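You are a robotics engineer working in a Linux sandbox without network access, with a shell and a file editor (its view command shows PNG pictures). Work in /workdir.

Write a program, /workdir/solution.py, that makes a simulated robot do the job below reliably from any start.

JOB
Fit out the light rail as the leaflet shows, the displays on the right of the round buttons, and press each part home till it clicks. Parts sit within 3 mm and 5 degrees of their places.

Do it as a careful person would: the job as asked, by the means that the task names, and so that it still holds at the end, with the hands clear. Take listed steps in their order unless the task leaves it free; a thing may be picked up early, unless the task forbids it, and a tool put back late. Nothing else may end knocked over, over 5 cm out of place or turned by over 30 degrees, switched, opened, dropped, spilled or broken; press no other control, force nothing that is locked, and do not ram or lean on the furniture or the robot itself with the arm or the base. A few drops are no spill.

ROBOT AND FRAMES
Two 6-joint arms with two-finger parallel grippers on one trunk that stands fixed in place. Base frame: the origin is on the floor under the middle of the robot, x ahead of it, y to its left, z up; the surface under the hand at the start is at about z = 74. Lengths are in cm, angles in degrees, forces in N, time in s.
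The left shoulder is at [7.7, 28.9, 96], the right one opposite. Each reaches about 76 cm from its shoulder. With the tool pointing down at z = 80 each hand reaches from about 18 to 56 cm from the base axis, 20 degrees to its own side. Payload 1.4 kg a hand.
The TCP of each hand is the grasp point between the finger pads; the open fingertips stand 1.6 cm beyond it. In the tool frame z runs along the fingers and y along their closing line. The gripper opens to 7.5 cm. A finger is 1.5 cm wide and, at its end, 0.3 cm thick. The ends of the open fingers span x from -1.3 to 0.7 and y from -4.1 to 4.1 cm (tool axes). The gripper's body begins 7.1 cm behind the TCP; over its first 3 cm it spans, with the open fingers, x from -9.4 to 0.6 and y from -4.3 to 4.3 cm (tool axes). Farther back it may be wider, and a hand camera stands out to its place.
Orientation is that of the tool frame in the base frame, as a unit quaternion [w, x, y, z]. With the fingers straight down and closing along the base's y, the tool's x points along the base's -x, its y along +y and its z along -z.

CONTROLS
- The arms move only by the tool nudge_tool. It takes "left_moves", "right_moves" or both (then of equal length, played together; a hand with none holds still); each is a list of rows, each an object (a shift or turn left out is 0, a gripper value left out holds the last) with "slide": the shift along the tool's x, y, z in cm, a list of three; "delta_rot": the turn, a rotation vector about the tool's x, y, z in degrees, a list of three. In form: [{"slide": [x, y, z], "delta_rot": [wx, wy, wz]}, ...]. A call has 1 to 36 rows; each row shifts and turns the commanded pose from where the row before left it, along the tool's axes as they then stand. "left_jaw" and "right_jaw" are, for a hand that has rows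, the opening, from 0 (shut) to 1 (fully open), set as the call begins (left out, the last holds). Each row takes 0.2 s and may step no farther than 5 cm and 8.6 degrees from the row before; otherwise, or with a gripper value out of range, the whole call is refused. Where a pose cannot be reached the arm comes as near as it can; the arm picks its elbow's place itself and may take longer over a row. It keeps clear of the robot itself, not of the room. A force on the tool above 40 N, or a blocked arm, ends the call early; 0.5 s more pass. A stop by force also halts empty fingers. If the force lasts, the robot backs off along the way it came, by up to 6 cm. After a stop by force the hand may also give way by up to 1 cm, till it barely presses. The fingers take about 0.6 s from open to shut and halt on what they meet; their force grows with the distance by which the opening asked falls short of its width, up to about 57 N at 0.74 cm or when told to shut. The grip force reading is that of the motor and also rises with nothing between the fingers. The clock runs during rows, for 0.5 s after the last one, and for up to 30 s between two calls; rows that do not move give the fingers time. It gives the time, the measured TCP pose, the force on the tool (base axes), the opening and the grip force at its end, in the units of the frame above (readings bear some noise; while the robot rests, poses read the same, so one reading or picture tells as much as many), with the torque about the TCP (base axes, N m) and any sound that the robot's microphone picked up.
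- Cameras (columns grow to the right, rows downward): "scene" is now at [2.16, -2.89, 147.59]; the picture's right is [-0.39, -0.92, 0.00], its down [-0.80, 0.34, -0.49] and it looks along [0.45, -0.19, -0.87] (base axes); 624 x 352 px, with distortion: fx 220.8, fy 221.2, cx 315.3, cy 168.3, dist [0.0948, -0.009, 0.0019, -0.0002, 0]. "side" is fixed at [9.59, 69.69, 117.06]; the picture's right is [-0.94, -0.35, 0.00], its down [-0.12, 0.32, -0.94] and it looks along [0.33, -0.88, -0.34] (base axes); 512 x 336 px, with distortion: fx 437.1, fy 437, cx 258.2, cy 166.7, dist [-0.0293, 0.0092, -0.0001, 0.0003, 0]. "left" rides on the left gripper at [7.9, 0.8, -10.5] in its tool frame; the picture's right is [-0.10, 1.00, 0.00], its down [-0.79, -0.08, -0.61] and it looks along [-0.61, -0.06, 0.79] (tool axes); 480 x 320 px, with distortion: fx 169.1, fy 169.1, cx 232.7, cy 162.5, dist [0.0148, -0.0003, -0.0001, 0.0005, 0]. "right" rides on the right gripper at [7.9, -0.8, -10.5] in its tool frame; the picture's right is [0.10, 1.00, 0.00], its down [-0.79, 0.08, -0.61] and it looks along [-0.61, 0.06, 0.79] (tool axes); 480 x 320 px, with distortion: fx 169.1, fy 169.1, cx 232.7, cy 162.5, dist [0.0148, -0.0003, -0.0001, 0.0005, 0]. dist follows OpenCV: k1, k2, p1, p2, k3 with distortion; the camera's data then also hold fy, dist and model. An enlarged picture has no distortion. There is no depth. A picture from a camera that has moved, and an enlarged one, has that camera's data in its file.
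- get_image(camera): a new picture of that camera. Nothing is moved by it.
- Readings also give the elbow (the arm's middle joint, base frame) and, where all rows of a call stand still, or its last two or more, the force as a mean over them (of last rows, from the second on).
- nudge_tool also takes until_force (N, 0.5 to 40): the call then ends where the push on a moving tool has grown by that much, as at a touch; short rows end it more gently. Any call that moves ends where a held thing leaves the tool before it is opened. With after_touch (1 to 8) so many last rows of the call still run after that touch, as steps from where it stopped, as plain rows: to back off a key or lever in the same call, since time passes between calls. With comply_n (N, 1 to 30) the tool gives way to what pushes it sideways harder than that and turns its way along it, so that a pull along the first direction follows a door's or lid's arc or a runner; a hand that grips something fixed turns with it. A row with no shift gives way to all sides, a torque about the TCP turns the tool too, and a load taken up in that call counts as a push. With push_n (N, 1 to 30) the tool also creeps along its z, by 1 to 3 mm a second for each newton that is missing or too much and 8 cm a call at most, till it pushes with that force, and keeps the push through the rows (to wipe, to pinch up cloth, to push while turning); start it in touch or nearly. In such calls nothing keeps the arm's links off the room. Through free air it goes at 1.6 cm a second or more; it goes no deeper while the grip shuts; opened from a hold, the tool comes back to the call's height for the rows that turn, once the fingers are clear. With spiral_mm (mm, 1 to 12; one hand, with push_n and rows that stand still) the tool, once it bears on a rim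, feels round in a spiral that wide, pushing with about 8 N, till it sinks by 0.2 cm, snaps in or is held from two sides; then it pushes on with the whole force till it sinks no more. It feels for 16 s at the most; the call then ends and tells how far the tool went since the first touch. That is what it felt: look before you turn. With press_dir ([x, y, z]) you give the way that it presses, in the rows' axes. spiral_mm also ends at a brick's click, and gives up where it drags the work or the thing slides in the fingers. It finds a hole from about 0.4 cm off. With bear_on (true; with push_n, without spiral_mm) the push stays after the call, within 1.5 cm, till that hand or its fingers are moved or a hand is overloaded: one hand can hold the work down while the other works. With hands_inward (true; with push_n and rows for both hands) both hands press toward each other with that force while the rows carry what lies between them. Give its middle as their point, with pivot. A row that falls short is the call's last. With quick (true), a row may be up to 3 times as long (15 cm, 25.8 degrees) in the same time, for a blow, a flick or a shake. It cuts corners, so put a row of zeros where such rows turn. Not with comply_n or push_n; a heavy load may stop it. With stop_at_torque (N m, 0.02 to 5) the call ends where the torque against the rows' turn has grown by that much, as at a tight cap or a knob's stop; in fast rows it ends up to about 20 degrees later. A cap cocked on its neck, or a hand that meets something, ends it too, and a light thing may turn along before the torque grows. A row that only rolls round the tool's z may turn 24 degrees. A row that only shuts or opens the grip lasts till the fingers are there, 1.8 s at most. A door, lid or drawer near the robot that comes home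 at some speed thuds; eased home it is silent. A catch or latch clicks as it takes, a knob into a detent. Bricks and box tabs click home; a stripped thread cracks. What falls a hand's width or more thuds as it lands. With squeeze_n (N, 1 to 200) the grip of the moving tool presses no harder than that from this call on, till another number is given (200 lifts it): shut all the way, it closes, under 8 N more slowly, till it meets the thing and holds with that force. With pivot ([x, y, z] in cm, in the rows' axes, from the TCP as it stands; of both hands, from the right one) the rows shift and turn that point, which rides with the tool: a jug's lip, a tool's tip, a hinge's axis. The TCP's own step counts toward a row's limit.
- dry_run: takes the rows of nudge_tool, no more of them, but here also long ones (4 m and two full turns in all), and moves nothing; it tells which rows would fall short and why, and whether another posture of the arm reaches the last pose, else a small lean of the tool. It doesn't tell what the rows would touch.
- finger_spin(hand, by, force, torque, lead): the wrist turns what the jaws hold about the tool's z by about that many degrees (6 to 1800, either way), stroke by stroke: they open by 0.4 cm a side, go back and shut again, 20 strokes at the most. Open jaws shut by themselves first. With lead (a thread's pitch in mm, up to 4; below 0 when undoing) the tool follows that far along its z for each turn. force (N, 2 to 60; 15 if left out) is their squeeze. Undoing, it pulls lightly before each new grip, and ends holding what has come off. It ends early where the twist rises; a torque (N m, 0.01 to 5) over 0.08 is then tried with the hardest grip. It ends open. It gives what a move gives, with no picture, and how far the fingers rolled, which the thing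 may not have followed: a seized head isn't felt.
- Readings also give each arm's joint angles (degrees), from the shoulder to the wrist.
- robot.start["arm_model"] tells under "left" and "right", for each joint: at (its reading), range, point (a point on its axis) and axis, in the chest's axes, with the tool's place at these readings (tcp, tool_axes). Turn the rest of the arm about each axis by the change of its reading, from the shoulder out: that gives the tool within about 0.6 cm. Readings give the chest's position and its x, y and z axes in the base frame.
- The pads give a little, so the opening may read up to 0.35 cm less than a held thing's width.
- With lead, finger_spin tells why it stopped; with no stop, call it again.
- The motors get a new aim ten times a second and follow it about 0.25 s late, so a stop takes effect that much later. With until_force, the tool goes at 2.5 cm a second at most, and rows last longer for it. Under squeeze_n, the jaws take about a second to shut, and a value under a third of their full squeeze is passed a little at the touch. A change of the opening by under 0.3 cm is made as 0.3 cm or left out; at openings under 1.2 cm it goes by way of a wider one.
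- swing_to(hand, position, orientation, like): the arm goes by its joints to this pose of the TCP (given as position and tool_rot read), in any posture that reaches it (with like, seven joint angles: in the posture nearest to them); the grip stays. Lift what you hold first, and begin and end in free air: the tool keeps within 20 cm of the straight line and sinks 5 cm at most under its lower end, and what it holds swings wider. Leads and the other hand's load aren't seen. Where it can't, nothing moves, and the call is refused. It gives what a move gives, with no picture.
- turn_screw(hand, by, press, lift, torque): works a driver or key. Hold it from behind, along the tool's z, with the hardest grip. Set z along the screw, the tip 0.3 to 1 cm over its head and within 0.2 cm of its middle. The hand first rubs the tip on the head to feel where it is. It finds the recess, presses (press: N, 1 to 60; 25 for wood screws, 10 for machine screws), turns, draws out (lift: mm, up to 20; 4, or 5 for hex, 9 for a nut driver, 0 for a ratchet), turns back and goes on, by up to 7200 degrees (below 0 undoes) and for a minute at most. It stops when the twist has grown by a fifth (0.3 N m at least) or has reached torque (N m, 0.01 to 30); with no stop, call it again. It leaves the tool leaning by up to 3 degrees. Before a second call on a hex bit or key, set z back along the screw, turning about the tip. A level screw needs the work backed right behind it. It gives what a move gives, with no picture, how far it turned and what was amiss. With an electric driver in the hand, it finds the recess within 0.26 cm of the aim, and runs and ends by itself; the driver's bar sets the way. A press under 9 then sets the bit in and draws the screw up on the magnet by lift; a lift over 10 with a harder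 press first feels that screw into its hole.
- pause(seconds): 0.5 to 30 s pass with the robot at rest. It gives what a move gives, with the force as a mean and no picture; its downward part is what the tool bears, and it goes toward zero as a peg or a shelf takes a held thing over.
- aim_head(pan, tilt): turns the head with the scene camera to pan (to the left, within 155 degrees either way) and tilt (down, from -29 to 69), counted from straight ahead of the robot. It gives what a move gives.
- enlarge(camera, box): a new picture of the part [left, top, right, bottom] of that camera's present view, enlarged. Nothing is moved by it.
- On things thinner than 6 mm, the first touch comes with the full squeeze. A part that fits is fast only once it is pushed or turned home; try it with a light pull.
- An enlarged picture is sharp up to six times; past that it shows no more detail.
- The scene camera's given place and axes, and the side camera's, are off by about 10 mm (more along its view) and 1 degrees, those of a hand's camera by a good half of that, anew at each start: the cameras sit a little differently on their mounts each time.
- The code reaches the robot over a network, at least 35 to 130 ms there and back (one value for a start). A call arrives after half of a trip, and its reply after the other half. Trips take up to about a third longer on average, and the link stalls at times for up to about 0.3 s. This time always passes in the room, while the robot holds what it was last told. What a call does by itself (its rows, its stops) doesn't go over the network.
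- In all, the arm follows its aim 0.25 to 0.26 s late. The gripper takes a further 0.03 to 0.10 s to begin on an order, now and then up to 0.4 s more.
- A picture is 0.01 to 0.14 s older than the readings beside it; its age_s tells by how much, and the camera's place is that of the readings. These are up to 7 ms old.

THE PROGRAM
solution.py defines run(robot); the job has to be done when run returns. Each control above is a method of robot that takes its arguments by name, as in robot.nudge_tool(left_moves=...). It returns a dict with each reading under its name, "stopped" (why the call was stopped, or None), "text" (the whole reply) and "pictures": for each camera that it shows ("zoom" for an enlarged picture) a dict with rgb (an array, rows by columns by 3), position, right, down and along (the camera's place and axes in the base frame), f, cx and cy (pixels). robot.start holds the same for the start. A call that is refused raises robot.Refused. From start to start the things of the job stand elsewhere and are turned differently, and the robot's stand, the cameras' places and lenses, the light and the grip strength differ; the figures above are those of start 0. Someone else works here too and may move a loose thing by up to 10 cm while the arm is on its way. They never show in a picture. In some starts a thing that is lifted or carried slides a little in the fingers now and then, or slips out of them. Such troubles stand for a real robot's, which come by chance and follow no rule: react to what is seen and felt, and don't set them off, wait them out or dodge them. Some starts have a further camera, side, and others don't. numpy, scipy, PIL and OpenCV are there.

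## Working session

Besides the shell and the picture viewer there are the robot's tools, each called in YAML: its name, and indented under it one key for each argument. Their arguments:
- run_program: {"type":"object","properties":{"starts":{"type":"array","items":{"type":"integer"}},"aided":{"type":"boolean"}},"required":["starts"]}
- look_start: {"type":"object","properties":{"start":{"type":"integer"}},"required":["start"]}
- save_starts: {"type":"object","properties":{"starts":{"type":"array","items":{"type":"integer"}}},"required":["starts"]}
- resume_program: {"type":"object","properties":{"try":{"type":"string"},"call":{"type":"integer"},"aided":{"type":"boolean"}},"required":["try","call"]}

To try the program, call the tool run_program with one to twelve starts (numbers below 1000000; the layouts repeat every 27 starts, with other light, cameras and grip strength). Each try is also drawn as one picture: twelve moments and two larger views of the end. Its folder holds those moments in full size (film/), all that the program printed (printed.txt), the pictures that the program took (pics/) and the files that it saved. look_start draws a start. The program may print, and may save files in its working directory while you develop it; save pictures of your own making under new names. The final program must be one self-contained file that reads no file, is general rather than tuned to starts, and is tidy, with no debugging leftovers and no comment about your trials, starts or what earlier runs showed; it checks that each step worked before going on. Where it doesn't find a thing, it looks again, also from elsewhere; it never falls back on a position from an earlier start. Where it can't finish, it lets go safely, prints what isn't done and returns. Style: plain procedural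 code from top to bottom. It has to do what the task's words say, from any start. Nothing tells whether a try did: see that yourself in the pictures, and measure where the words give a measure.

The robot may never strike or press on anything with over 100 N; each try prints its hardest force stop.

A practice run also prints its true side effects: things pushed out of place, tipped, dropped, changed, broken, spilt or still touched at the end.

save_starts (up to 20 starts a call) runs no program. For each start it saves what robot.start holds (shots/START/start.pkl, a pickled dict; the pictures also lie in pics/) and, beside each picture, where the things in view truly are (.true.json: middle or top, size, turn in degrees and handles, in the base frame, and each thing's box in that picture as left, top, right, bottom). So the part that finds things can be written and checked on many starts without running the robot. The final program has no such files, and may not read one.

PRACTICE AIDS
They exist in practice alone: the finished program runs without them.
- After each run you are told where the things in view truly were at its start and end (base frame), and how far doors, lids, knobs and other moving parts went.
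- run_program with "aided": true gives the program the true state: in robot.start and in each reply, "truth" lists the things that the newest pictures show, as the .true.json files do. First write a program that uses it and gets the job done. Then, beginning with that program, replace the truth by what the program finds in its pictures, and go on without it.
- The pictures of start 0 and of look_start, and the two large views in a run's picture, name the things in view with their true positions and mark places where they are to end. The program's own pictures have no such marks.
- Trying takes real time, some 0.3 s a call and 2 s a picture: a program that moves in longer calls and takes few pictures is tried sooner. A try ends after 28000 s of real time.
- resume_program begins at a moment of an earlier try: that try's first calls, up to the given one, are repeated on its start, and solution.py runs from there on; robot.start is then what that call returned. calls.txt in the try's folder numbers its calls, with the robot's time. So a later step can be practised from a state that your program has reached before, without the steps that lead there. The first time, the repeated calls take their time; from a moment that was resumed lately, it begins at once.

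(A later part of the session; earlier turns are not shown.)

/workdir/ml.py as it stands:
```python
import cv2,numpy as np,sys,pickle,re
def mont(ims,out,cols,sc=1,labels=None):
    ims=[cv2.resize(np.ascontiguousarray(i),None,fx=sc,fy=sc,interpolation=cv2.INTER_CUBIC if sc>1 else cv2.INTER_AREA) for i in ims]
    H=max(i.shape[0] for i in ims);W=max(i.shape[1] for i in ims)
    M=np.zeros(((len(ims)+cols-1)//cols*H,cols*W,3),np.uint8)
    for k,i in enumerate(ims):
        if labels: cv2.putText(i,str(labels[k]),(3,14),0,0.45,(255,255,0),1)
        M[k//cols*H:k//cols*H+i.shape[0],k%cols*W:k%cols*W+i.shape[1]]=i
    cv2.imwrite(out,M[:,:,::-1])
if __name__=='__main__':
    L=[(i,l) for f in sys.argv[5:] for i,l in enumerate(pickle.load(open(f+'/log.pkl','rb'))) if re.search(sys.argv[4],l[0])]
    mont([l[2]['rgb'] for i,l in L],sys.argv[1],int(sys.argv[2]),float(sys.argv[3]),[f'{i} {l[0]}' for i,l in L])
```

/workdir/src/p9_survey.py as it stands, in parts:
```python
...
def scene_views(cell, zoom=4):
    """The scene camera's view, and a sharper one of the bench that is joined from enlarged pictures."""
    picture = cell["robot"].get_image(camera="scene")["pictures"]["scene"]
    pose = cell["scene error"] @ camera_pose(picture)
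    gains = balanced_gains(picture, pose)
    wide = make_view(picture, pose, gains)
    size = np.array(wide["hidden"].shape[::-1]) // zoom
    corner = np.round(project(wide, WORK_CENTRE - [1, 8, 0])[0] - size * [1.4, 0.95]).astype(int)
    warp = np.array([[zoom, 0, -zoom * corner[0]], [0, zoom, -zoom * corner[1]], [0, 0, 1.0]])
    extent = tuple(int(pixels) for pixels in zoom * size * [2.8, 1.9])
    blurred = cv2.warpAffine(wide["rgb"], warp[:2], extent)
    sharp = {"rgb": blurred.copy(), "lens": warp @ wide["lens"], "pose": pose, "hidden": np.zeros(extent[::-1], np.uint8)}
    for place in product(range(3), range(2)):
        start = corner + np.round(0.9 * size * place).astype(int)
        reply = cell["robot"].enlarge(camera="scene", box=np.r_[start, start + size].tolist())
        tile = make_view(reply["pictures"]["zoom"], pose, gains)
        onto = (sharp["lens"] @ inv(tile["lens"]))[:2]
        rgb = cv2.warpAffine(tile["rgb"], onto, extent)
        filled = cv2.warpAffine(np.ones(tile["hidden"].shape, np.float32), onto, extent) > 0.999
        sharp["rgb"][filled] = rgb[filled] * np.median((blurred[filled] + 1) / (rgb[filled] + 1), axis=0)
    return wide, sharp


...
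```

run_program:
  starts: [9,5]
  aided: true

```text
start 9: the program ran to its end; ended at 562 s after 415 calls; force stops 3, the hardest at 49 N; side effects: none; picture: runs/008_start9/film.png
truly, at the start (base frame, cm): end terminator middle [55.4, 2.5, 75.0], turned -116.0 degrees; zone controller middle [63.1, -5.6, 75.6], turned 69.0 degrees; light module middle [54.4, -15.3, 75.3], turned 62.0 degrees; blank cover middle [49.3, -48.4, 75.1], turned 45.0 degrees; light module middle [62.1, 34.7, 75.3], turned -113.0 degrees; blank cover middle [33.6, -38.9, 75.1], turned -24.0 degrees; light module middle [56.1, -34.6, 75.3], turned 112.0 degrees; blank cover middle [31.3, -17.9, 75.1], turned 68.0 degrees; light module middle [53.7, 21.4, 75.3], turned 83.0 degrees; end terminator middle [38.9, 13.1, 75.0], turned -170.0 degrees; beacon middle [38.3, 23.1, 75.5], turned -32.0 degrees
truly, at the end (base frame, cm): end terminator middle [52.4, 1.3, 75.5], turned -164.0 degrees; zone controller middle [63.1, -5.6, 75.6], turned 69.0 degrees; light module middle [48.0, 4.3, 76.9], turned -90.0 degrees; blank cover middle [48.0, -0.7, 76.7], turned 90.0 degrees; light module middle [24.6, 8.8, 75.3], turned -143.0 degrees; blank cover middle [48.0, -20.5, 76.8], turned -89.0 degrees; light module middle [48.0, -15.5, 76.9], turned -89.0 degrees; blank cover middle [48.0, -10.5, 76.8], turned 90.0 degrees; light module middle [48.0, -25.5, 76.9], turned -90.0 degrees; end terminator middle [42.0, 7.7, 75.1], turned -128.0 degrees; beacon middle [30.2, -1.6, 75.6], turned -80.0 degrees

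start 5: the program ran to its end; ended at 590 s after 371 calls; force stops 0; side effects: none; picture: runs/008_start5/film.png
truly, at the start (base frame, cm): end terminator middle [56.1, 36.9, 75.0], turned -52.0 degrees; zone controller middle [61.2, -23.8, 75.6], turned 105.0 degrees; light module middle [52.4, -37.6, 75.3], turned 155.0 degrees; blank cover middle [70.7, -36.3, 75.1], turned 21.0 degrees; light module middle [60.8, 15.4, 75.3], turned 113.0 degrees; blank cover middle [61.3, -10.7, 75.1], turned -134.0 degrees; light module middle [51.7, -52.1, 75.3], turned 23.0 degrees; blank cover middle [25.4, -27.8, 75.1], turned -92.0 degrees; light module middle [39.5, 17.7, 75.3], turned 47.0 degrees; end terminator middle [43.5, -0.5, 75.0], turned 146.0 degrees; beacon middle [48.3, 23.5, 75.5], turned 89.0 degrees
truly, at the end (base frame, cm): end terminator middle [48.0, 15.4, 77.2], turned -175.0 degrees; zone controller middle [48.0, 10.8, 77.3], turned -91.0 degrees; light module middle [48.2, 4.3, 77.7], turned -89.0 degrees; blank cover middle [48.0, -20.5, 76.8], turned 90.0 degrees; light module middle [20.7, -1.1, 75.3], turned -151.0 degrees; blank cover middle [48.0, -0.7, 76.8], turned -90.0 degrees; light module middle [48.0, -15.5, 76.9], turned -89.0 degrees; blank cover middle [48.0, -10.6, 76.8], turned -91.0 degrees; light module middle [48.0, -25.5, 76.9], turned -90.0 degrees; end terminator middle [43.5, -0.5, 75.0], turned 146.0 degrees; beacon middle [48.0, 12.0, 80.5], turned 27.0 degrees
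```

```bash
cd /workdir; cut -c1-330 runs/008_start5/out.txt | head -120
```

```text
[13] cal left 0.98 [ 1.75  0.45 -1.14 -1.73 -0.09 -4.8 ]
[16] cal left 1.00 [-1.02 -1.31  0.07  0.22 -0.02 -0.33]
[19] cal left 0.98 [1.4  1.61 0.57 0.75 0.51 0.46]
[22] cal left 0.95 [ 0.58  0.34  0.45 -1.01  0.04  0.26]
[25] cal left 1.00 [ 1.14 -0.16  0.03  1.39 -1.19  0.2 ]
[28] cal left 0.97 [-0.07  0.13  0.13  0.07  0.1  -0.2 ]
[28] True [ 0.04  0.8  -0.84  0.47 -0.39  0.33  1.14 -0.35 -0.58  1.25  1.28  3.4   0.   -0.06  0.1   0.48  1.41 -0.02 -0.02 -0.04 -0.06  0.11 -0.11 -0.04]
[32] cal right 0.99 [ 1.33 -2.26  0.9   0.65  0.42 -4.01]
[35] cal right 0.99 [ 1.03  0.46  0.1   0.33  0.01 -0.14]
[38] cal right 0.91 [ 0.65  0.91 -0.6   1.2   0.45 -0.44]
[41] cal right 0.97 [ 0.5  -0.7   0.57  1.83 -0.79 -1.79]
[44] cal right 0.98 [-0.43 -0.53  0.02 -0.38 -1.35 -0.51]
[47] cal right 0.97 [-0.8  -0.22 -0.07 -2.03 -1.65  0.13]
[47] True [ 2.44  1.31 -0.36 -0.13 -0.96  0.5   0.48 -1.32 -0.18  3.1   0.61  2.98 -0.    0.07  0.11  0.58  1.01 -0.    0.03  0.   -0.01 -0.46  0.26 -0.08]
[47] blank cover right 0.89 True [-25, -25] [62.24 -8.8 ] [48.54  0.91]
[50]   seen [ 0.02 -0.07  0.22 -0.07 -0.76  0.2 ] 0.95 0.94
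[52]   above [ 0.04 -0.04  1.68 -0.4  -0.13  0.03]
[53]   at [ 0.12 -0.06 -0.06 -0.07 -0.15  0.21] [-3.3, -0.7, 0.4]
[55]   shut 3.90 54.20 [2.7, 0.3, 3.0]
[58]   held [-0.06 -0.   -0.06 -0.   -0.99  0.  ] 0.68 25
[61]   held [-0.16  0.   -0.04  0.04  6.75 -0.05] 0.91 50
[61]   rail [ 0.18 -0.16  0.17 -0.01 -0.52  0.23] 0.95 268 off [-1.58  0.24  6.31  0.42  7.59 -0.48]
[64]   held [-0.01 -0.    0.01  0.08  0.31 -0.06] 0.69 38
[64]   rail [ 0.05 -0.16  0.05  0.14 -0.01  0.06] 0.86 249 off [ 0.06 -0.02  2.11 -0.65  0.05  0.6 ]
[67]   held [-0.01 -0.    0.02 -0.01  0.1   0.04] 0.68 38
[67]   rail [-0.04 -0.2  -0.    0.1   0.08 -0.1 ] 0.82 241 off [ 0.09  0.03  1.26  0.21 -0.12  0.27]
[68] STOP nudge_tool stopped in row 10 (right hand): it sank and bears again, or is held from two sides; the commanded pose is now the measured one
[68]   pushed [ 0.25  0.15  0.27  1.74 -0.07 -0.17] [-2.0, -1.4, 1.7] t: 97.0 / right joints allow a turn about the tool's z of: [170.0, -60.0] / the right tool went since the first touch: [-0.02, -0.13, -0.52] / stopped in row 10 (right hand): it sank and bears again, or is held from two sides; the commanded pose is now the mea
[70]   open t: 98.3 / right joints allow a turn about the tool's z of: [170.0, -60.0]
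[72] blank cover right 1.39 True [0, 0] [ 26.71 -26.71] [48.79 -8.99]
[75]   seen [ 0.12 -0.22 -0.63  0.09 -0.   -0.72] 0.85 0.71
[77]   above [ 0.06  0.42  1.19  0.44 -0.04 -0.03]
[79]   at [-0.   -0.04 -0.05 -0.31 -0.15 -0.15] [-1.0, -0.7, 2.0]
[81]   shut 2.92 54.40 [-0.6, -0.5, 1.1]
[84]   held [-0.07  0.   -0.05 -0.01  0.38  0.06] 0.57 20
[87]   held [ 0.15  0.   -0.17 -0.04  1.08  0.05] 0.58 31
[87]   rail [ 0.02  0.11  0.1  -0.34 -0.11 -0.13] 0.92 635 off [-0.33 -0.25  6.88  0.    0.35  0.49]
[90]   held [ 0.09  0.01 -0.23  0.08 -1.13 -0.08] 0.61 33
[90]   rail [-0.01  0.18  0.11 -0.18  0.25 -0.04] 0.90 500 off [ 0.35 -0.37  2.08  0.52 -0.39 -0.34]
[93]   held [ 0.04  0.   -0.06  0.06  0.05 -0.13] 0.60 33
[93]   rail [-0.04  0.18  0.09 -0.18  0.35 -0.03] 0.90 487 off [ 0.15  0.08  1.22  0.24 -0.55 -0.23]
[94]   pushed [ 0.15 -0.03  0.25 -0.87  0.18 -0.72] [1.2, 1.8, 10.0] t: 138.8 / right joints allow a turn about the tool's z of: [90.0, -150.0] / the right tool went since the first touch: [0.0, 0.01, 0.01]
[96]   open t: 140.3 / right joints allow a turn about the tool's z of: [90.0, -150.0]
[98] blank cover right 2.67 True [-40, -40] [ 72.33 -34.19] [ 49.03 -18.89]
[101]   seen [-0.18  0.12  0.29 -0.   -0.66  0.13] 0.96 0.96
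[103]   above [-0.07 -0.06  1.67 -0.42 -0.09  0.27]
[105]   at [ 0.09  0.06 -0.01  0.02  0.    0.05] [-3.9, 1.4, 0.8]
[107]   shut 3.90 54.20 [2.6, -0.9, 4.0]
[110]   held [ 0.02  0.    0.03 -0.13 -0.63  0.15] 1.00 39
[113]   held [-0.03  0.   -0.03 -0.06  0.2  -0.01] 0.93 52
[113]   rail [ 0.3  -0.   -0.06 -0.11  0.39  0.21] 0.91 308 off [-2.56  0.02  5.99 -0.3   0.2  -0.01]
[116]   held [-0.02 -0.   -0.04  0.07 -2.67 -0.12] 0.87 47
[116]   rail [ 0.18 -0.06 -0.03 -0.06  0.04  0.16] 0.80 265 off [ 0.41 -0.01  1.75 -0.76 -2.28  0.53]
[119]   held [ 0.02 -0.    0.06  0.26  2.56 -0.34] 0.77 44
[119]   rail [ 0.17 -0.02  0.   -0.26 -0.05  0.19] 0.70 230 off [ 0.13 -0.07  1.11 -0.26  1.9   0.19]
[120]   pushed [ 0.25 -0.02  0.74  0.5   4.59 -0.33] [-2.1, -6.5, 8.0] t: 179.9 / right joints allow a turn about the tool's z of: [210.0, -30.0] / the right tool went since the first touch: [0.04, 0.04, -0.03]
[122]   open t: 181.2 / right joints allow a turn about the tool's z of: [210.0, -30.0]
[124] end terminator left 4.98 False [-15, -15] [55.37 39.28] [33.45  0.95]
[128]   seen [-0.14  0.08 -0.03 -0.77 -0.12  0.  ] 0.70 0.86
[130]   above [-1.39  0.02 -0.07  0.39  0.11 -0.04]
[133]   at [-0.17 -0.05 -0.15 -0.33  0.2  -0.42] [0.0, 0.6, 12.1]
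[135]   shut 1.99 54.00 [-2.8, -0.9, 8.1]
[138]   held [ 0.  0.  0. -0.  0. -0.] 0.00 0
[141]   down [-0.    0.03  0.19 -0.26 -0.31  0.04] [-0.3, -1.0, 1.3]
[144]   seen [ 0.18  0.2   0.11 -1.16  0.1  -0.  ] 0.76 0.86
[144] end terminator right 2.30 True [-45, 45] [33.68  0.96] [ 49.28 -28.83]
[148]   seen [  -0.12    0.13    2.41 -179.33    0.     -0.12] 0.79 0.69
[148] end terminator right 3.64 True [35, -55] [35.04 -1.04] [ 49.28 -28.83]
[151]   seen [   0.06    0.01    2.46 -179.87   -0.      0.07] 0.77 0.95
[151] end terminator right 2.30 True [-45, 45] [33.79  1.07] [ 49.28 -28.83]
[154]   seen [  -0.07    0.09    2.45 -179.93   -0.      0.1 ] 0.82 0.73
[154] end terminator right 3.72 True [35, -55] [35.11 -0.99] [ 49.28 -28.83]
[157]   seen [  0.07   0.11   2.46 179.79  -0.    -0.12] 0.78 0.95
[157] end terminator right 2.72 True [35, -55] [33.77  1.08] [48.15 17.  ]
[160]   seen [ 0.24  0.17 -0.03  0.56  0.07  0.  ] 0.82 1.00
[162]   above [ 1.33  0.01 -0.11  0.2   0.21  0.08]
[164]   at [-0.07 -0.06  0.02 -0.24 -0.3   0.2 ] [3.4, -1.2, 4.2]
[166]   shut 1.97 53.90 [-1.5, -0.4, 0.3]
[169]   held [ 0.36  0.01 -0.25  0.   -0.49 -0.05] 1.00 25
[172]   held [-0.02  0.02 -0.03 -0.07 -2.73  0.03] 0.84 32
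[172]   rail [-0.21  0.13  0.03  0.25  0.41  0.4 ] 0.74 224 off [ 2.44 -0.11  5.33 -0.16  2.27 -0.19]
[175]   held [-0.02 -0.01  0.04 -0.05 -1.21  0.08] 0.73 33
[175]   rail [-0.36  0.2   0.04  0.34  0.17  0.19] 0.59 163 off [ 0.05 -0.08  1.92 -0.15  2.37 -0.11]
[178]   held [-0.03 -0.    0.05 -0.06  1.4   0.09] 0.76 34
[178]   rail [-0.31  0.18  0.03 -0.13 -1.28  0.23] 0.58 152 off [-0.1   0.08  1.23  0.71 -0.04  0.13]
[179]   pushed [-0.37  0.07  0.06  1.1   0.38 -0.53] [-6.8, -0.8, 10.2] t: 289.7 / right joints allow a turn about the tool's z of: [80.0, -150.0] / the right tool went since the first touch: [-0.01, 0.01, -0.04]
[181]   open t: 290.9 / right joints allow a turn about the tool's z of: [80.0, -150.0]
[183] blue module right 0.47 True [-20, -20] [ 53.99 -35.92] [48.42  5.86]
[186]   seen [ 0.3  -0.07  0.21 -0.05  0.48  0.38] 0.78 0.90
[188]   above [-0.05 -0.07  1.29 -0.21  0.09  0.1 ]
[190]   at [ 0.06 -0.02 -0.07 -0.1   0.   -0.03] [-0.2, 0.5, 1.5]
[192]   shut 3.90 54.20 [0.5, 0.4, 2.0]
[195]   held [-0.16  0.03 -0.12  0.58 -1.11  0.34] 0.56 79
[198]   held [-0.01  0.01 -0.03  0.2  -0.85 -0.17] 0.71 125
[198]   rail [ 0.13  0.33  0.16  0.19 -0.15 -0.27] 0.75 134 off [ 1.05  0.13  6.42  0.47  0.98 -0.51]
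[201]   held [ 0.01 -0.01 -0.    0.04  1.16  0.09] 0.72 149
[201]   rail [-0.15  0.31  0.54  0.11 -0.54  0.4 ] 0.70 121 off [ 0.13  0.09  1.5   0.05 -0.49 -0.35]
[204]   held [-0.   -0.   -0.    0.01  0.12  0.05] 0.75 156
[204]   rail [-0.16  0.32  0.56  0.09 -0.41  0.38] 0.64 128 off [ 0.09 -0.06  1.12 -0.04 -0.39 -0.14]
[205]   pushed [ 0.3   0.17  0.96  0.22  0.1  -0.6 ] [1.4, 3.2, 10.1] t: 333.6 / right joints allow a turn about the tool's z of: [170.0, -70.0] / the right tool went since the first touch: [0.06, 0.05, 0.0]
[207]   open t: 335.7 / right joints allow a turn about the tool's z of: [170.0, -70.0]
[209] red module left 3.49 False [-30, -30] [61.16 17.4 ] [24.  0.]
[213]   seen [ 0.2  -0.01  0.64 -0.12  0.57 -0.18] 0.78 0.80
[215]   above [-0.11 -0.22  1.48 -0.24 -0.01 -0.35]
[217]   at [-0.06 -0.05 -0.09  0.04  0.12  0.01] [-3.8, 0.9, -0.1]
[219]   shut 3.93 53.50 [1.1, 0.2, -0.4]
[222]   held [-0.18 -0.03 -0.31 -0.54 -0.77 -0.05] 0.77 75
[225]   down [ 1.21 -0.21  4.05  0.41 -0.01 -0.18] [-0.2, 0.5, -0.7]
[229] red module right 0.03 True [-5, -5] [24.  0.] [48.66 -4.04]
[233]   seen [ 2.32 -0.84 -0.12 -0.1   0.54 10.72] 0.87 0.88
[233] red module right 0.03 True [-6, -5] [21.53 -0.01] [48.66 -4.04]
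[237] red module right 0.03 True [-6, -5] [21.53 -0.01] [48.66 -4.04]
[241] red module right 0.03 True [-6, -5] [21.53 -0.01] [48.66 -4.04]
[245] yellow module right 0.98 True [-10, -10] [ 53.71 -50.47] [ 48.91 -13.94]
[248]   seen [-0.18  0.18  0.48 -0.01  0.23  0.31] 0.70 1.00
[250]   above [-0.28  0.45  1.11  0.5   0.26  0.07]
[253]   at [-0.13  0.2  -0.27  0.4   0.29  0.07] [2.8, -2.1, -0.4]
[255]   shut 3.90 54.20 [3.1, -1.7, -1.2]
[258]   held [-0.28  0.03 -0.2   0.3  -0.98  0.34] 0.80 114
[261]   held [ 0.01 -0.01 -0.06  0.31 -0.33  0.37] 0.81 154
```

View /workdir/runs/008_start5/film.png

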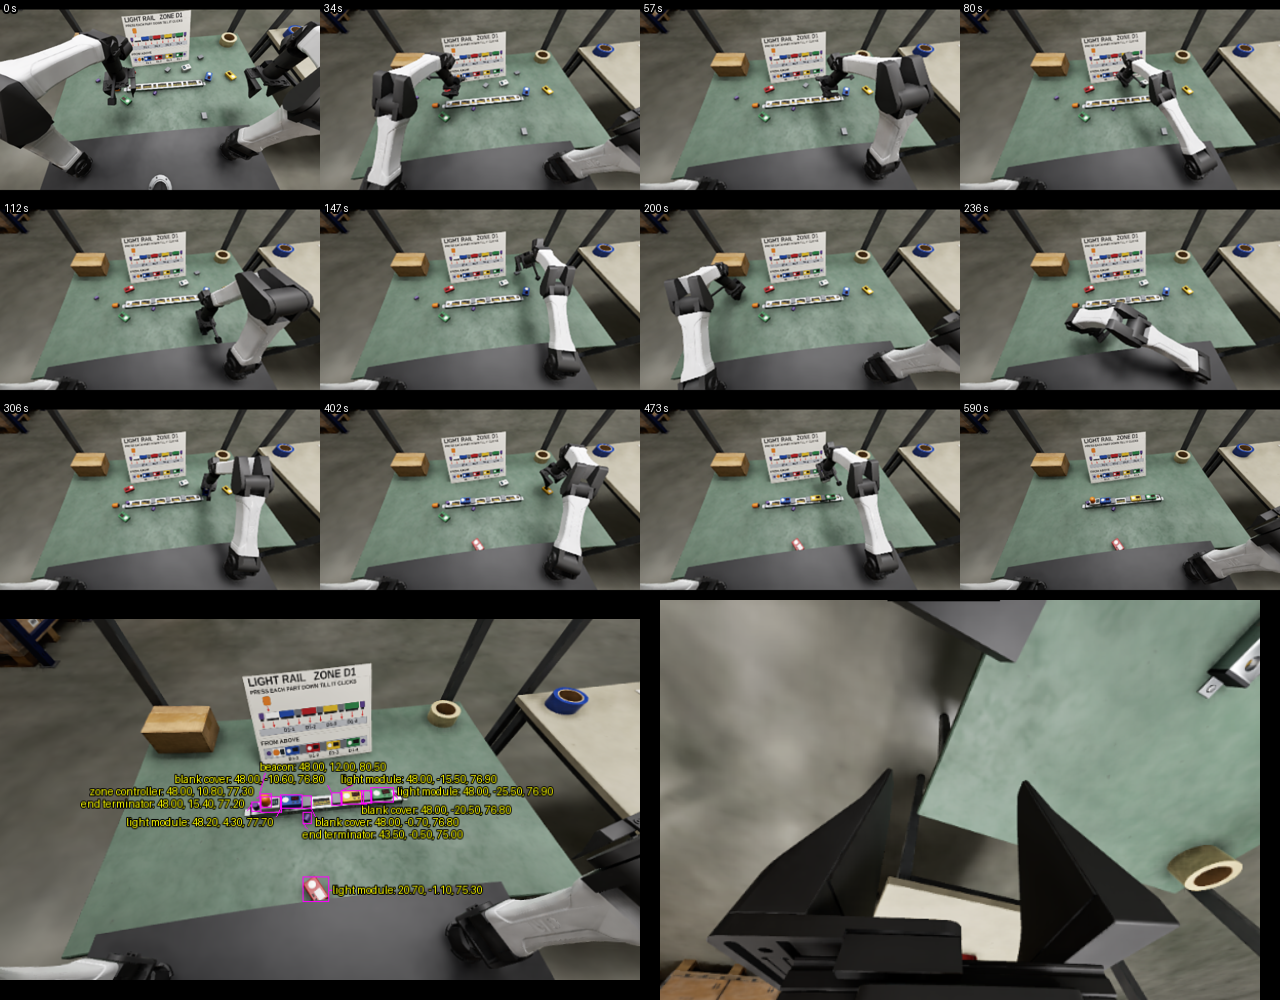

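```bash
cd /workdir; grep -hE "pushed|STOP|SOUND|^\[[0-9]+\] [a-z]" runs/008_start5/out.txt | tail -n +40 | sed 's/ joints allow a turn[^/]*\///' | cut -c1-260; echo; grep -hE "pushed|STOP|SOUND|down|^\[[0-9]+\] [a-z]" runs/008_start9/out.txt | tail -n +15 | sed 's/ joints allow a turn[^/]*\///' | cut -c1-260; python - <<'EOF'
import pickle,re,collections
c=collections.Counter()
for s in (5,9):
    st,L=pickle.load(open(f'/workdir/runs/008_start{s}/log.pkl','rb'))
    for i,(n,k,x) in enumerate(L):
        if n=='nudge_tool':
            for l in x['text'].splitlines():
                if not l.startswith(('left_','right_','chest','head','t:')) and 'allow' not in l and 'first touch' not in l: print(s,i+1,l[:250])
EOF
```

```text
[295] SOUND snap
[295]   pushed [ 0.2   0.08 -0.17 -0.07 -0.99  0.31] [-2.6, 0.4, 4.0] t: 456.2 / right the right tool went since the first touch: [-0.15, 0.15, -0.7] / heard: snap / stopped in row 10 (right hand): it sank and bears again, or is held from two sides; the comman
[299] zone controller right 2.82 False [-20, -20] [ 62.47 -21.91] [34.  0.]
[316] zone controller left 0.00 True [0, 0] [34.02  0.1 ] [48.26 12.3 ]
[340]   pushed [-0.05 -0.04 -0.31 -0.    2.4  -0.62] [0.8, -2.1, 9.6] t: 535.8 / left the left tool went since the first touch: [0.01, 0.02, -0.03]
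[344] beacon left 2.30 True [-45, 45] [48.49 23.54] [48.23 13.5 ]
[366]   pushed [ 0.47 -0.38 -1.05  4.59  6.01 -0.55] [-10.7, 0.1, 8.7] t: 580.5 / left the left tool went since the first touch: [0.4, 0.38, 0.03]
[371] cpu 34.19

[68] SOUND snap
[68]   pushed [ 0.01 -0.16 -0.06  0.39  0.03  0.01] [-4.4, -4.1, 0.2] t: 93.5 / right the right tool went since the first touch: [-0.09, 0.06, -0.62] / heard: snap / stopped in row 10 (right hand): it sank and bears again, or is held from two sides; the comman
[72] blank cover right 0.00 True [0, 0] [ 31.05 -18.02] [ 47.59 -10.68]
[93]   pushed [ 0.02 -0.29  1.29 -1.2  -1.4   1.26] [1.8, 4.2, 13.1] t: 130.9 / right hand out of reach, approached as far as the arm can: row 10 (row 10: joint 4 at its end (1 is at the shoulder); short by 0.0 cm and 0.0 degrees) / right the right tool went s
[97] blank cover right 0.00 True [0, 0] [ 33.29 -39.04] [ 47.57 -20.58]
[119] STOP nudge_tool stopped in row 10 (right hand): the force on the tool passed its limit at 40 N (the readings are from after the stop); the commanded pose is now the measured one
[119]   pushed [ 0.25 -0.07  0.05  0.73  0.54 -0.16] [-0.7, -1.6, 4.1] t: 164.4 / right the right tool went since the first touch: [-0.11, -0.32, -0.66] / stops so far: 1, the hardest at 40 N / stopped in row 10 (right hand): the force on the tool passed its l
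[123] end terminator left 4.80 False [0, 0] [37.05 12.7 ] [33.81  1.08]
[138]   down [ 0.05 -0.04 -0.1   0.5   0.15 -0.23] [-0.7, 1.8, 0.9]
[141] end terminator left 5.29 False [-25, -25] [53.57  2.6 ] [33.81 -8.92]
[144] end terminator left 5.29 False [-25, -25] [53.77  2.79] [33.81 -8.92]
[154] end terminator left 5.29 False [-25, -25] [53.85  2.82] [33.81 -8.92]
[166] end terminator left 5.30 False [-25, -25] [52.85  2.64] [33.81 -8.92]
[178] end terminator left 6.25 False [-20, -20] [51.65  2.98] [25.03 -9.62]
[182] end terminator left 6.25 False [-20, -20] [51.65  2.98] [25.03 -9.62]
[186] end terminator left 6.25 False [-20, -20] [51.65  2.98] [25.03 -9.62]
[190] end terminator left 6.25 False [-20, -20] [51.65  2.98] [25.03 -9.62]
[194] end terminator left 6.25 False [-20, -20] [51.65  2.98] [25.03 -9.62]
[198] blue module right 3.11 False [-10, -10] [ 54.07 -15.43] [24.  0.]
[215]   down [-0.07  0.13  0.94 -0.02 -0.11 -0.11] [-0.8, 0.1, -0.5]
[219] blue module left 0.15 True [-10, -10] [24.  0.] [47.62  4.17]
[241] STOP nudge_tool stopped in row 10 (left hand): it sank and bears again, or is held from two sides; the commanded pose is now the measured one
[241] SOUND snap
[241]   pushed [-0.18 -0.02  0.28  1.01  0.82 -0.2 ] [0.5, 1.1, 3.0] t: 327.1 / left the left tool went since the first touch: [-0.03, 0.0, -0.5] / heard: snap / stops so far: 1, the hardest at 40 N / stopped in row 10 (left hand): it sank and bears again, or 
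[245] red module left 4.04 False [25, 25] [61.89 34.63] [24.  0.]
[259]   down [-3.14  2.13  5.3  -0.16  0.32  4.84] [1.3, -1.4, -0.7]
[264] red module left 8.33 False [35, -55] [23.8  8.3] [33.85 -9.16]
[276] red module left 8.33 False [35, -55] [23.73  8.32] [33.85 -9.16]
[278] STOP nudge_tool stopped in row 3 (left hand): the force on the tool passed its limit at 47 N (the readings are from after the stop) (hand on the robot's body); the commanded pose is now the measured one
[281] STOP nudge_tool stopped in row 6 (left hand): the force on the tool passed its limit at 49 N (the readings are from after the stop) (hand on the robot's body); the commanded pose is now the measured one
[288] red module left inf False [0, 0] [23.57  8.51] [24.  0.]
[288] yellow module right 0.26 True [-15, -15] [ 55.78 -34.71] [ 47.58 -15.63]
[311] STOP nudge_tool stopped in row 10 (right hand): it sank and bears again, or is held from two sides; the commanded pose is now the measured one
[311] SOUND snap
[311]   pushed [ 0.09 -0.07 -0.18  0.39  1.07 -0.08] [-3.3, -2.4, 3.0] t: 413.1 / right the right tool went since the first touch: [-0.04, -0.05, -0.55] / heard: snap / stops so far: 3, the hardest at 49 N / stopped in row 10 (right hand): it sank and bears ag
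[315] green module left 2.50 False [0, 0] [53.44 21.37] [24. -4.]
[331]   down [-0.03 -0.09  0.03  0.02 -0.04 -0.4 ] [2.0, -1.0, -1.1]
[334] green module right 0.00 True [0, 0] [24.06 -4.01] [ 47.56 -25.56]
[356] STOP nudge_tool stopped in row 10 (right hand): it sank and bears again, or is held from two sides; the commanded pose is now the measured one
[356] SOUND snap
[356]   pushed [-0.07 -0.03  0.02  0.03  1.76 -0.2 ] [0.2, -0.3, 4.5] t: 482.6 / right the right tool went since the first touch: [0.0, -0.02, -0.49] / heard: snap / stops so far: 3, the hardest at 49 N / stopped in row 10 (right hand): it sank and bears again
[360] zone controller right 4.53 False [-50, -50] [62.68 -5.72] [36. 10.]
[363] zone controller right 8.74 False [-50, -50] [62.78 -9.83] [ 34.41 -11.13]
[366] zone controller right 8.74 False [-50, -50] [ 62.66 -11.52] [ 34.41 -11.13]
[376] zone controller right 8.75 False [-50, -50] [ 62.79 -11.11] [ 34.41 -11.13]
[379] zone controller left inf False [0, 0] [ 63.19 -11.45] [24. -4.]
[379] beacon left 4.80 False [0, 0] [36.78 23.88] [25.64 -3.4 ]
[394]   down [-5.23  0.04  0.34 -0.14 -0.18 -0.01] [0.4, -0.6, 1.4]
[398] beacon left 2.30 True [-45, 45] [25.64 -3.4 ] [47.63 11.82]
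[402] beacon left 2.30 True [-45, 45] [25.64 -3.4 ] [47.63 11.82]
[406] beacon left 2.30 True [-45, 45] [25.64 -3.4 ] [47.63 11.82]
[410] beacon left 2.30 True [-45, 45] [25.64 -3.4 ] [47.63 11.82]
[415] cpu 44.04
5 68 stopped in row 10 (right hand): it sank and bears again, or is held from two sides; the commanded pose is now the measured one
5 224 left hand out of reach, approached as far as the arm can: row 2 (row 2: the arm would meet the robot's body; short by 1.1 cm and 0.0 degrees)
5 225 left hand out of reach, approached as far as the arm can: row 1 (row 1: the arm would meet the robot's body; short by 0.3 cm and 0.0 degrees)
5 268 heard: snap
5 268 stopped in row 10 (right hand): it sank and bears again, or is held from two sides; the commanded pose is now the measured one
5 295 heard: snap
5 295 stopped in row 10 (right hand): it sank and bears again, or is held from two sides; the commanded pose is now the measured one
9 68 heard: snap
9 68 stopped in row 10 (right hand): it sank and bears again, or is held from two sides; the commanded pose is now the measured one
9 93 right hand out of reach, approached as far as the arm can: row 10 (row 10: joint 4 at its end (1 is at the shoulder); short by 0.0 cm and 0.0 degrees)
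9 96 right hand out of reach, approached as far as the arm can: row 2 (row 2: joint 4 at its end (1 is at the shoulder); short by 1.3 cm and 1.0 degrees)
9 119 stops so far: 1, the hardest at 40 N
9 119 stopped in row 10 (right hand): the force on the tool passed its limit at 40 N (the readings are from after the stop); the commanded pose is now the measured one
9 121 stops so far: 1, the hardest at 40 N
9 122 stops so far: 1, the hardest at 40 N
9 124 stops so far: 1, the hardest at 40 N
9 125 stops so far: 1, the hardest at 40 N
9 126 stops so far: 1, the hardest at 40 N
9 128 stops so far: 1, the hardest at 40 N
9 129 stops so far: 1, the hardest at 40 N
9 130 stops so far: 1, the hardest at 40 N
9 132 stops so far: 1, the hardest at 40 N
9 133 stops so far: 1, the hardest at 40 N
9 134 stops so far: 1, the hardest at 40 N
9 136 stops so far: 1, the hardest at 40 N
9 137 stops so far: 1, the hardest at 40 N
9 138 stops so far: 1, the hardest at 40 N
9 139 stops so far: 1, the hardest at 40 N
9 140 stops so far: 1, the hardest at 40 N
9 142 stops so far: 1, the hardest at 40 N
9 143 stops so far: 1, the hardest at 40 N
9 145 stops so far: 1, the hardest at 40 N
9 146 stops so far: 1, the hardest at 40 N
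9 148 stops so far: 1, the hardest at 40 N
9 149 stops so far: 1, the hardest at 40 N
9 150 stops so far: 1, the hardest at 40 N
9 152 stops so far: 1, the hardest at 40 N
9 153 stops so far: 1, the hardest at 40 N
9 154 stops so far: 1, the hardest at 40 N
9 155 stops so far: 1, the hardest at 40 N
9 156 stops so far: 1, the hardest at 40 N
9 158 stops so far: 1, the hardest at 40 N
9 159 stops so far: 1, the hardest at 40 N
9 160 stops so far: 1, the hardest at 40 N
9 161 stops so far: 1, the hardest at 40 N
9 162 stops so far: 1, the hardest at 40 N
9 164 stops so far: 1, the hardest at 40 N
9 165 stops so far: 1, the hardest at 40 N
9 166 stops so far: 1, the hardest at 40 N
9 167 stops so far: 1, the hardest at 40 N
9 168 stops so far: 1, the hardest at 40 N
9 170 stops so far: 1, the hardest at 40 N
9 171 stops so far: 1, the hardest at 40 N
9 172 stops so far: 1, the hardest at 40 N
9 173 stops so far: 1, the hardest at 40 N
9 174 stops so far: 1, the hardest at 40 N
9 176 stops so far: 1, the hardest at 40 N
9 177 stops so far: 1, the hardest at 40 N
9 178 stops so far: 1, the hardest at 40 N
9 179 stops so far: 1, the hardest at 40 N
9 180 stops so far: 1, the hardest at 40 N
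9 183 stops so far: 1, the hardest at 40 N
9 184 stops so far: 1, the hardest at 40 N
9 187 stops so far: 1, the hardest at 40 N
9 188 stops so far: 1, the hardest at 40 N
9 191 stops so far: 1, the hardest at 40 N
9 192 stops so far: 1, the hardest at 40 N
9 195 stops so far: 1, the hardest at 40 N
9 196 stops so far: 1, the hardest at 40 N
9 199 stops so far: 1, the hardest at 40 N
9 200 stops so far: 1, the hardest at 40 N
9 201 stops so far: 1, the hardest at 40 N
9 203 stops so far: 1, the hardest at 40 N
9 204 stops so far: 1, the hardest at 40 N
9 205 stops so far: 1, the hardest at 40 N
9 206 stops so far: 1, the hardest at 40 N
9 207 stops so far: 1, the hardest at 40 N
9 209 stops so far: 1, the hardest at 40 N
9 210 stops so far: 1, the hardest at 40 N
9 211 stops so far: 1, the hardest at 40 N
9 213 stops so far: 1, the hardest at 40 N
9 214 stops so far: 1, the hardest at 40 N
9 215 right hand out of reach, approached as far as the arm can: row 3 (row 3: the arm would meet the robot's body; short by 0.3 cm and 0.0 degrees)
9 215 stops so far: 1, the hardest at 40 N
9 216 stops so far: 1, the hardest at 40 N
9 217 stops so far: 1, the hardest at 40 N
9 220 stops so far: 1, the hardest at 40 N
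9 221 stops so far: 1, the hardest at 40 N
9 222 stops so far: 1, the hardest at 40 N
9 224 stops so far: 1, the hardest at 40 N
9 225 stops so far: 1, the hardest at 40 N
9 226 stops so far: 1, the hardest at 40 N
9 228 stops so far: 1, the hardest at 40 N
9 229 stops so far: 1, the hardest at 40 N
9 230 stops so far: 1, the hardest at 40 N
9 232 stops so far: 1, the hardest at 40 N
9 235 stops so far: 1, the hardest at 40 N
9 238 stops so far: 1, the hardest at 40 N
9 241 heard: snap
9 241 stops so far: 1, the hardest at 40 N
9 241 stopped in row 10 (left hand): it sank and bears again, or is held from two sides; the commanded pose is now the measured one
9 243 stops so far: 1, the hardest at 40 N
9 244 stops so far: 1, the hardest at 40 N
9 246 stops so far: 1, the hardest at 40 N
9 247 stops so far: 1, the hardest at 40 N
9 249 stops so far: 1, the hardest at 40 N
9 250 stops so far: 1, the hardest at 40 N
9 251 stops so far: 1, the hardest at 40 N
9 253 stops so far: 1, the hardest at 40 N
9 254 stops so far: 1, the hardest at 40 N
9 255 stops so far: 1, the hardest at 40 N
9 257 left hand out of reach, approached as far as the arm can: row 22 (row 22: the arm would meet the robot's body; short by 3.0 cm and 3.0 degrees)
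9 257 stops so far: 1, the hardest at 40 N
9 258 left hand out of reach, approached as far as the arm can: row 1 (row 1: the arm would meet the robot's body; short by 1.5 cm and 1.0 degrees)
9 258 stops so far: 1, the hardest at 40 N
9 259 left hand out of reach, approached as far as the arm can: row 2 (row 2: the arm would meet the robot's body; short by 0.3 cm and 0.0 degrees)
9 259 stops so far: 1, the hardest at 40 N
9 260 stops so far: 1, the hardest at 40 N
9 261 left hand out of reach, approached as far as the arm can: row 1 (row 1: the arm would meet the robot's body; short by 1.3 cm and 1.0 degrees)
9 261 stops so far: 1, the hardest at 40 N
9 265 stops so far: 1, the hardest at 40 N
9 266 left hand out of reach, approached as far as the arm can: row 1 (row 1: the arm would meet the robot's body; short by 2.9 cm and 4.0 degrees)
9 266 stops so far: 1, the hardest at 40 N
9 268 stops so far: 1, the hardest at 40 N
9 269 left hand out of reach, approached as far as the arm can: row 1 (row 1: the arm would meet the robot's body; short by 1.3 cm and 2.0 degrees)
9 269 stops so far: 1, the hardest at 40 N
9 270 left hand out of reach, approached as far as the arm can: row 1 (row 1: the arm would meet the robot's body; short by 0.7 cm and 1.0 degrees)
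9 270 stops so far: 1, the hardest at 40 N
9 271 left hand out of reach, approached as far as the arm can: row 1 (row 1: the arm would meet the robot's body; short by 0.8 cm and 1.0 degrees)
9 271 stops so far: 1, the hardest at 40 N
9 272 left hand out of reach, approached as far as the arm can: row 1 (row 1: the arm would meet the robot's body; short by 0.7 cm and 1.0 degrees)
9 272 stops so far: 1, the hardest at 40 N
9 274 stops so far: 1, the hardest at 40 N
9 275 left hand out of reach, approached as far as the arm can: row 2 (row 2: the arm would meet the robot's body; short by 0.3 cm and 0.0 degrees)
9 275 stops so far: 1, the hardest at 40 N
9 276 left hand out of reach, approached as far as the arm can: row 1 (row 1: the arm would meet the robot's body; short by 1.5 cm and 2.0 degrees)
9 276 stops so far: 1, the hardest at 40 N
9 277 stops so far: 1, the hardest at 40 N
9 278 stops so far: 2, the hardest at 47 N
9 278 stopped in row 3 (left hand): the force on the tool passed its limit at 47 N (the readings are from after the stop) (hand on the robot's body); the commanded pose is now the measured one
9 280 stops so far: 2, the hardest at 47 N
9 281 stops so far: 3, the hardest at 49 N
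9 281 stopped in row 6 (left hand): the force on the tool passed its limit at 49 N (the readings are from after the stop) (hand on the robot's body); the commanded pose is now the measured one
9 282 left hand out of reach, approached as far as the arm can: row 1 (row 1: the arm would meet the robot's body; short by 0.5 cm and 1.0 degrees)
9 282 stops so far: 3, the hardest at 49 N
9 283 left hand out of reach, approached as far as the arm can: row 1 (row 1: the arm would meet the robot's body; short by 0.7 cm and 1.0 degrees)
9 283 stops so far: 3, the hardest at 49 N
9 284 left hand out of reach, approached as far as the arm can: row 1 (row 1: the arm would meet the robot's body; short by 0.6 cm and 1.0 degrees)
9 284 stops so far: 3, the hardest at 49 N
9 286 stops so far: 3, the hardest at 49 N
9 287 left hand out of reach, approached as far as the arm can: row 1 (row 1: the arm would meet the robot's body; short by 0.7 cm and 2.0 degrees)
9 287 stops so far: 3, the hardest at 49 N
9 288 left hand out of reach, approached as far as the arm can: row 1 (row 1: the arm would meet the robot's body; short by 1.4 cm and 5.0 degrees)
9 288 stops so far: 3, the hardest at 49 N
9 289 stops so far: 3, the hardest at 49 N
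9 290 stops so far: 3, the hardest at 49 N
9 291 stops so far: 3, the hardest at 49 N
9 292 stops so far: 3, the hardest at 49 N
9 294 stops so far: 3, the hardest at 49 N
9 295 stops so far: 3, the hardest at 49 N
9 296 stops so far: 3, the hardest at 49 N
9 298 stops so far: 3, the hardest at 49 N
9 299 stops so far: 3, the hardest at 49 N
9 300 stops so far: 3, the hardest at 49 N
9 302 stops so far: 3, the hardest at 49 N
9 305 stops so far: 3, the hardest at 49 N
9 308 stops so far: 3, the hardest at 49 N
9 311 heard: snap
9 311 stops so far: 3, the hardest at 49 N
9 311 stopped in row 10 (right hand): it sank and bears again, or is held from two sides; the commanded pose is now the measured one
9 313 stops so far: 3, the hardest at 49 N
9 314 stops so far: 3, the hardest at 49 N
9 316 stops so far: 3, the hardest at 49 N
9 317 stops so far: 3, the hardest at 49 N
9 318 stops so far: 3, the hardest at 49 N
9 320 stops so far: 3, the hardest at 49 N
9 321 stops so far: 3, the hardest at 49 N
9 322 stops so far: 3, the hardest at 49 N
9 323 stops so far: 3, the hardest at 49 N
9 325 stops so far: 3, the hardest at 49 N
9 326 stops so far: 3, the hardest at 49 N
9 327 stops so far: 3, the hardest at 49 N
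9 329 stops so far: 3, the hardest at 49 N
9 330 stops so far: 3, the hardest at 49 N
9 331 stops so far: 3, the hardest at 49 N
9 332 stops so far: 3, the hardest at 49 N
9 333 stops so far: 3, the hardest at 49 N
9 335 stops so far: 3, the hardest at 49 N
9 336 stops so far: 3, the hardest at 49 N
9 337 stops so far: 3, the hardest at 49 N
9 339 stops so far: 3, the hardest at 49 N
9 340 stops so far: 3, the hardest at 49 N
9 341 stops so far: 3, the hardest at 49 N
9 343 stops so far: 3, the hardest at 49 N
9 344 stops so far: 3, the hardest at 49 N
9 345 stops so far: 3, the hardest at 49 N
9 347 stops so far: 3, the hardest at 49 N
9 350 stops so far: 3, the hardest at 49 N
9 353 stops so far: 3, the hardest at 49 N
9 356 heard: snap
9 356 stops so far: 3, the hardest at 49 N
9 356 stopped in row 10 (right hand): it sank and bears again, or is held from two sides; the commanded pose is now the measured one
9 358 stops so far: 3, the hardest at 49 N
9 359 stops so far: 3, the hardest at 49 N
9 361 stops so far: 3, the hardest at 49 N
9 362 stops so far: 3, the hardest at 49 N
9 364 stops so far: 3, the hardest at 49 N
9 365 stops so far: 3, the hardest at 49 N
9 367 stops so far: 3, the hardest at 49 N
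9 368 stops so far: 3, the hardest at 49 N
9 370 stops so far: 3, the hardest at 49 N
9 371 stops so far: 3, the hardest at 49 N
9 372 stops so far: 3, the hardest at 49 N
9 374 stops so far: 3, the hardest at 49 N
9 375 stops so far: 3, the hardest at 49 N
9 376 stops so far: 3, the hardest at 49 N
9 377 stops so far: 3, the hardest at 49 N
9 378 stops so far: 3, the hardest at 49 N
9 380 stops so far: 3, the hardest at 49 N
9 381 stops so far: 3, the hardest at 49 N
9 382 stops so far: 3, the hardest at 49 N
9 384 stops so far: 3, the hardest at 49 N
9 385 stops so far: 3, the hardest at 49 N
9 386 stops so far: 3, the hardest at 49 N
9 388 stops so far: 3, the hardest at 49 N
9 389 stops so far: 3, the hardest at 49 N
9 390 stops so far: 3, the hardest at 49 N
9 392 stops so far: 3, the hardest at 49 N
9 393 left hand out of reach, approached as far as the arm can: row 1 (row 1: the arm would meet the robot's body; short by 0.7 cm and 0.0 degrees)
9 393 stops so far: 3, the hardest at 49 N
9 394 left hand out of reach, approached as far as the arm can: row 2 (row 2: the arm would meet the robot's body; short by 0.3 cm and 0.0 degrees)
9 394 stops so far: 3, the hardest at 49 N
9 395 stops so far: 3, the hardest at 49 N
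9 396 stops so far: 3, the hardest at 49 N
9 399 stops so far: 3, the hardest at 49 N
9 400 left hand out of reach, approached as far as the arm can: row 5 (row 5: the arm would meet the robot's body; short by 0.3 cm and 4.0 degrees)
9 400 stops so far: 3, the hardest at 49 N
9 403 stops so far: 3, the hardest at 49 N
9 404 left hand out of reach, approached as far as the arm can: row 9 (row 9: the arm would meet the robot's body; short by 0.3 cm and 5.0 degrees)
9 404 stops so far: 3, the hardest at 49 N
9 407 stops so far: 3, the hardest at 49 N
9 408 left hand out of reach, approached as far as the arm can: row 1 (row 1: the arm would meet the robot's body; short by 0.4 cm and 7.0 degrees)
9 408 stops so far: 3, the hardest at 49 N
9 411 stops so far: 3, the hardest at 49 N
9 412 left hand out of reach, approached as far as the arm can: row 1 (row 1: the arm would meet the robot's body; short by 0.4 cm and 7.0 degrees)
9 412 stops so far: 3, the hardest at 49 N
9 415 stops so far: 3, the hardest at 49 N
```

```bash
cd /workdir; cat > pv.py <<'EOF'
# usage: pv.py rundir cols scale idx...   (idx = 1-based call numbers or ranges a-b; only pictures are shown)
import pickle,sys,cv2,numpy as np
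from ml import mont
ims=[];L=None
cols,sc=int(sys.argv[1]),float(sys.argv[2])
for a in sys.argv[3:]:
    if '_' in a: L=pickle.load(open('runs/'+a+'/log.pkl','rb'))[1]; continue
    lo,hi=(map(int,a.split('-')) if '-' in a else (int(a),int(a)))
    for i in range(lo,hi+1):
        n,k,x=L[i-1]
        if n in('get_image','enlarge'):
            im=list(x['pictures'].values())[0]['rgb'].copy(); im=cv2.resize(im,(480,320)); cv2.putText(im,str(i),(5,25),0,.9,(255,255,0),2); ims.append(im)
mont(ims,'v/a.png',cols,sc)
EOF
python pv.py 5 0.72 008_start9 143 147 151 157 163 169 181-182 363 366 373 008_start5 134 138 148 151 175 197-198 203-204; awk -F'[][]' '$2>=141 && $2<=182 || $2>=360 && $2<=379' runs/008_start9/out.txt | cut -c1-150
```

```text
[141]   seen [ 0.25  0.25  0.34 -0.12  0.   -0.  ] 0.87 0.61
[141] end terminator left 5.29 False [-25, -25] [53.57  2.6 ] [33.81 -8.92]
[144]   seen [ 0.04  0.23  0.14 10.08 -0.   -0.  ] 0.81 0.36
[144] end terminator left 5.29 False [-25, -25] [53.77  2.79] [33.81 -8.92]
[147]   seen [-0.05  0.06  0.06 -3.44 -0.03  0.  ] 0.81 0.44
[149]   above [-1.26 -0.02  0.05  0.35 -0.06 -0.25]
[150]   at [-0.13  0.04 -0.01  0.    0.23  0.2 ] [-2.0, 1.8, 0.7]
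[152]   shut 2.98 56.70 [0.8, 1.2, 3.0]
[154] end terminator left 5.29 False [-25, -25] [53.85  2.82] [33.81 -8.92]
[157]   seen [ 0.05 -0.53 -0.87  0.26 -0.03 -0.  ] 0.69 0.35
[159]   above [-1.26  0.15 -0.03 -0.03 -0.16  0.31]
[162]   at [-0.09  0.01 -0.06 -0.21  0.24 -0.05] [-0.3, 0.1, 6.7]
[164]   shut 2.94 57.60 [0.3, 0.7, 7.8]
[166] end terminator left 5.30 False [-25, -25] [52.85  2.64] [33.81 -8.92]
[169]   seen [-0.02 -0.11 -1.24  6.23  0.03  0.  ] 0.67 0.28
[171]   above [-1.27  0.1  -0.02 -0.41  0.    0.04]
[174]   at [-0.05  0.    0.2   0.22 -0.39  0.04] [-2.2, 2.0, 0.9]
[176]   shut 2.94 56.60 [-0.6, 1.4, 2.3]
[178] end terminator left 6.25 False [-20, -20] [51.65  2.98] [25.03 -9.62]
[182] end terminator left 6.25 False [-20, -20] [51.65  2.98] [25.03 -9.62]
[360] zone controller right 4.53 False [-50, -50] [62.68 -5.72] [36. 10.]
[363]   seen [-3.8  -1.58  1.19 68.88 69.85 69.75] 0.79 0.47
[363] zone controller right 8.74 False [-50, -50] [62.78 -9.83] [ 34.41 -11.13]
[366]   seen [-0.48  0.27 -1.62  0.04  1.25 -0.04] 0.80 0.53
[366] zone controller right 8.74 False [-50, -50] [ 62.66 -11.52] [ 34.41 -11.13]
[369]   seen [ 0.01 -0.08  0.43 -0.08 -0.61  0.04] 0.85 0.56
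[371]   above [ 0.22  1.27  0.07 -0.55  0.56  0.44]
[372]   at [ 0.01  0.08 -0.12 -0.03  0.1  -0.05] [-3.8, 0.1, 0.4]
[374]   shut 0.00 44.00 [0.2, 0.5, -0.6]
[376] zone controller right 8.75 False [-50, -50] [ 62.79 -11.11] [ 34.41 -11.13]
[379]   seen [-0.49 -0.1  -0.18  0.01 19.34  0.08] 0.84 0.15
[379] zone controller left inf False [0, 0] [ 63.19 -11.45] [24. -4.]
[379] beacon left 4.80 False [0, 0] [36.78 23.88] [25.64 -3.4 ]
```

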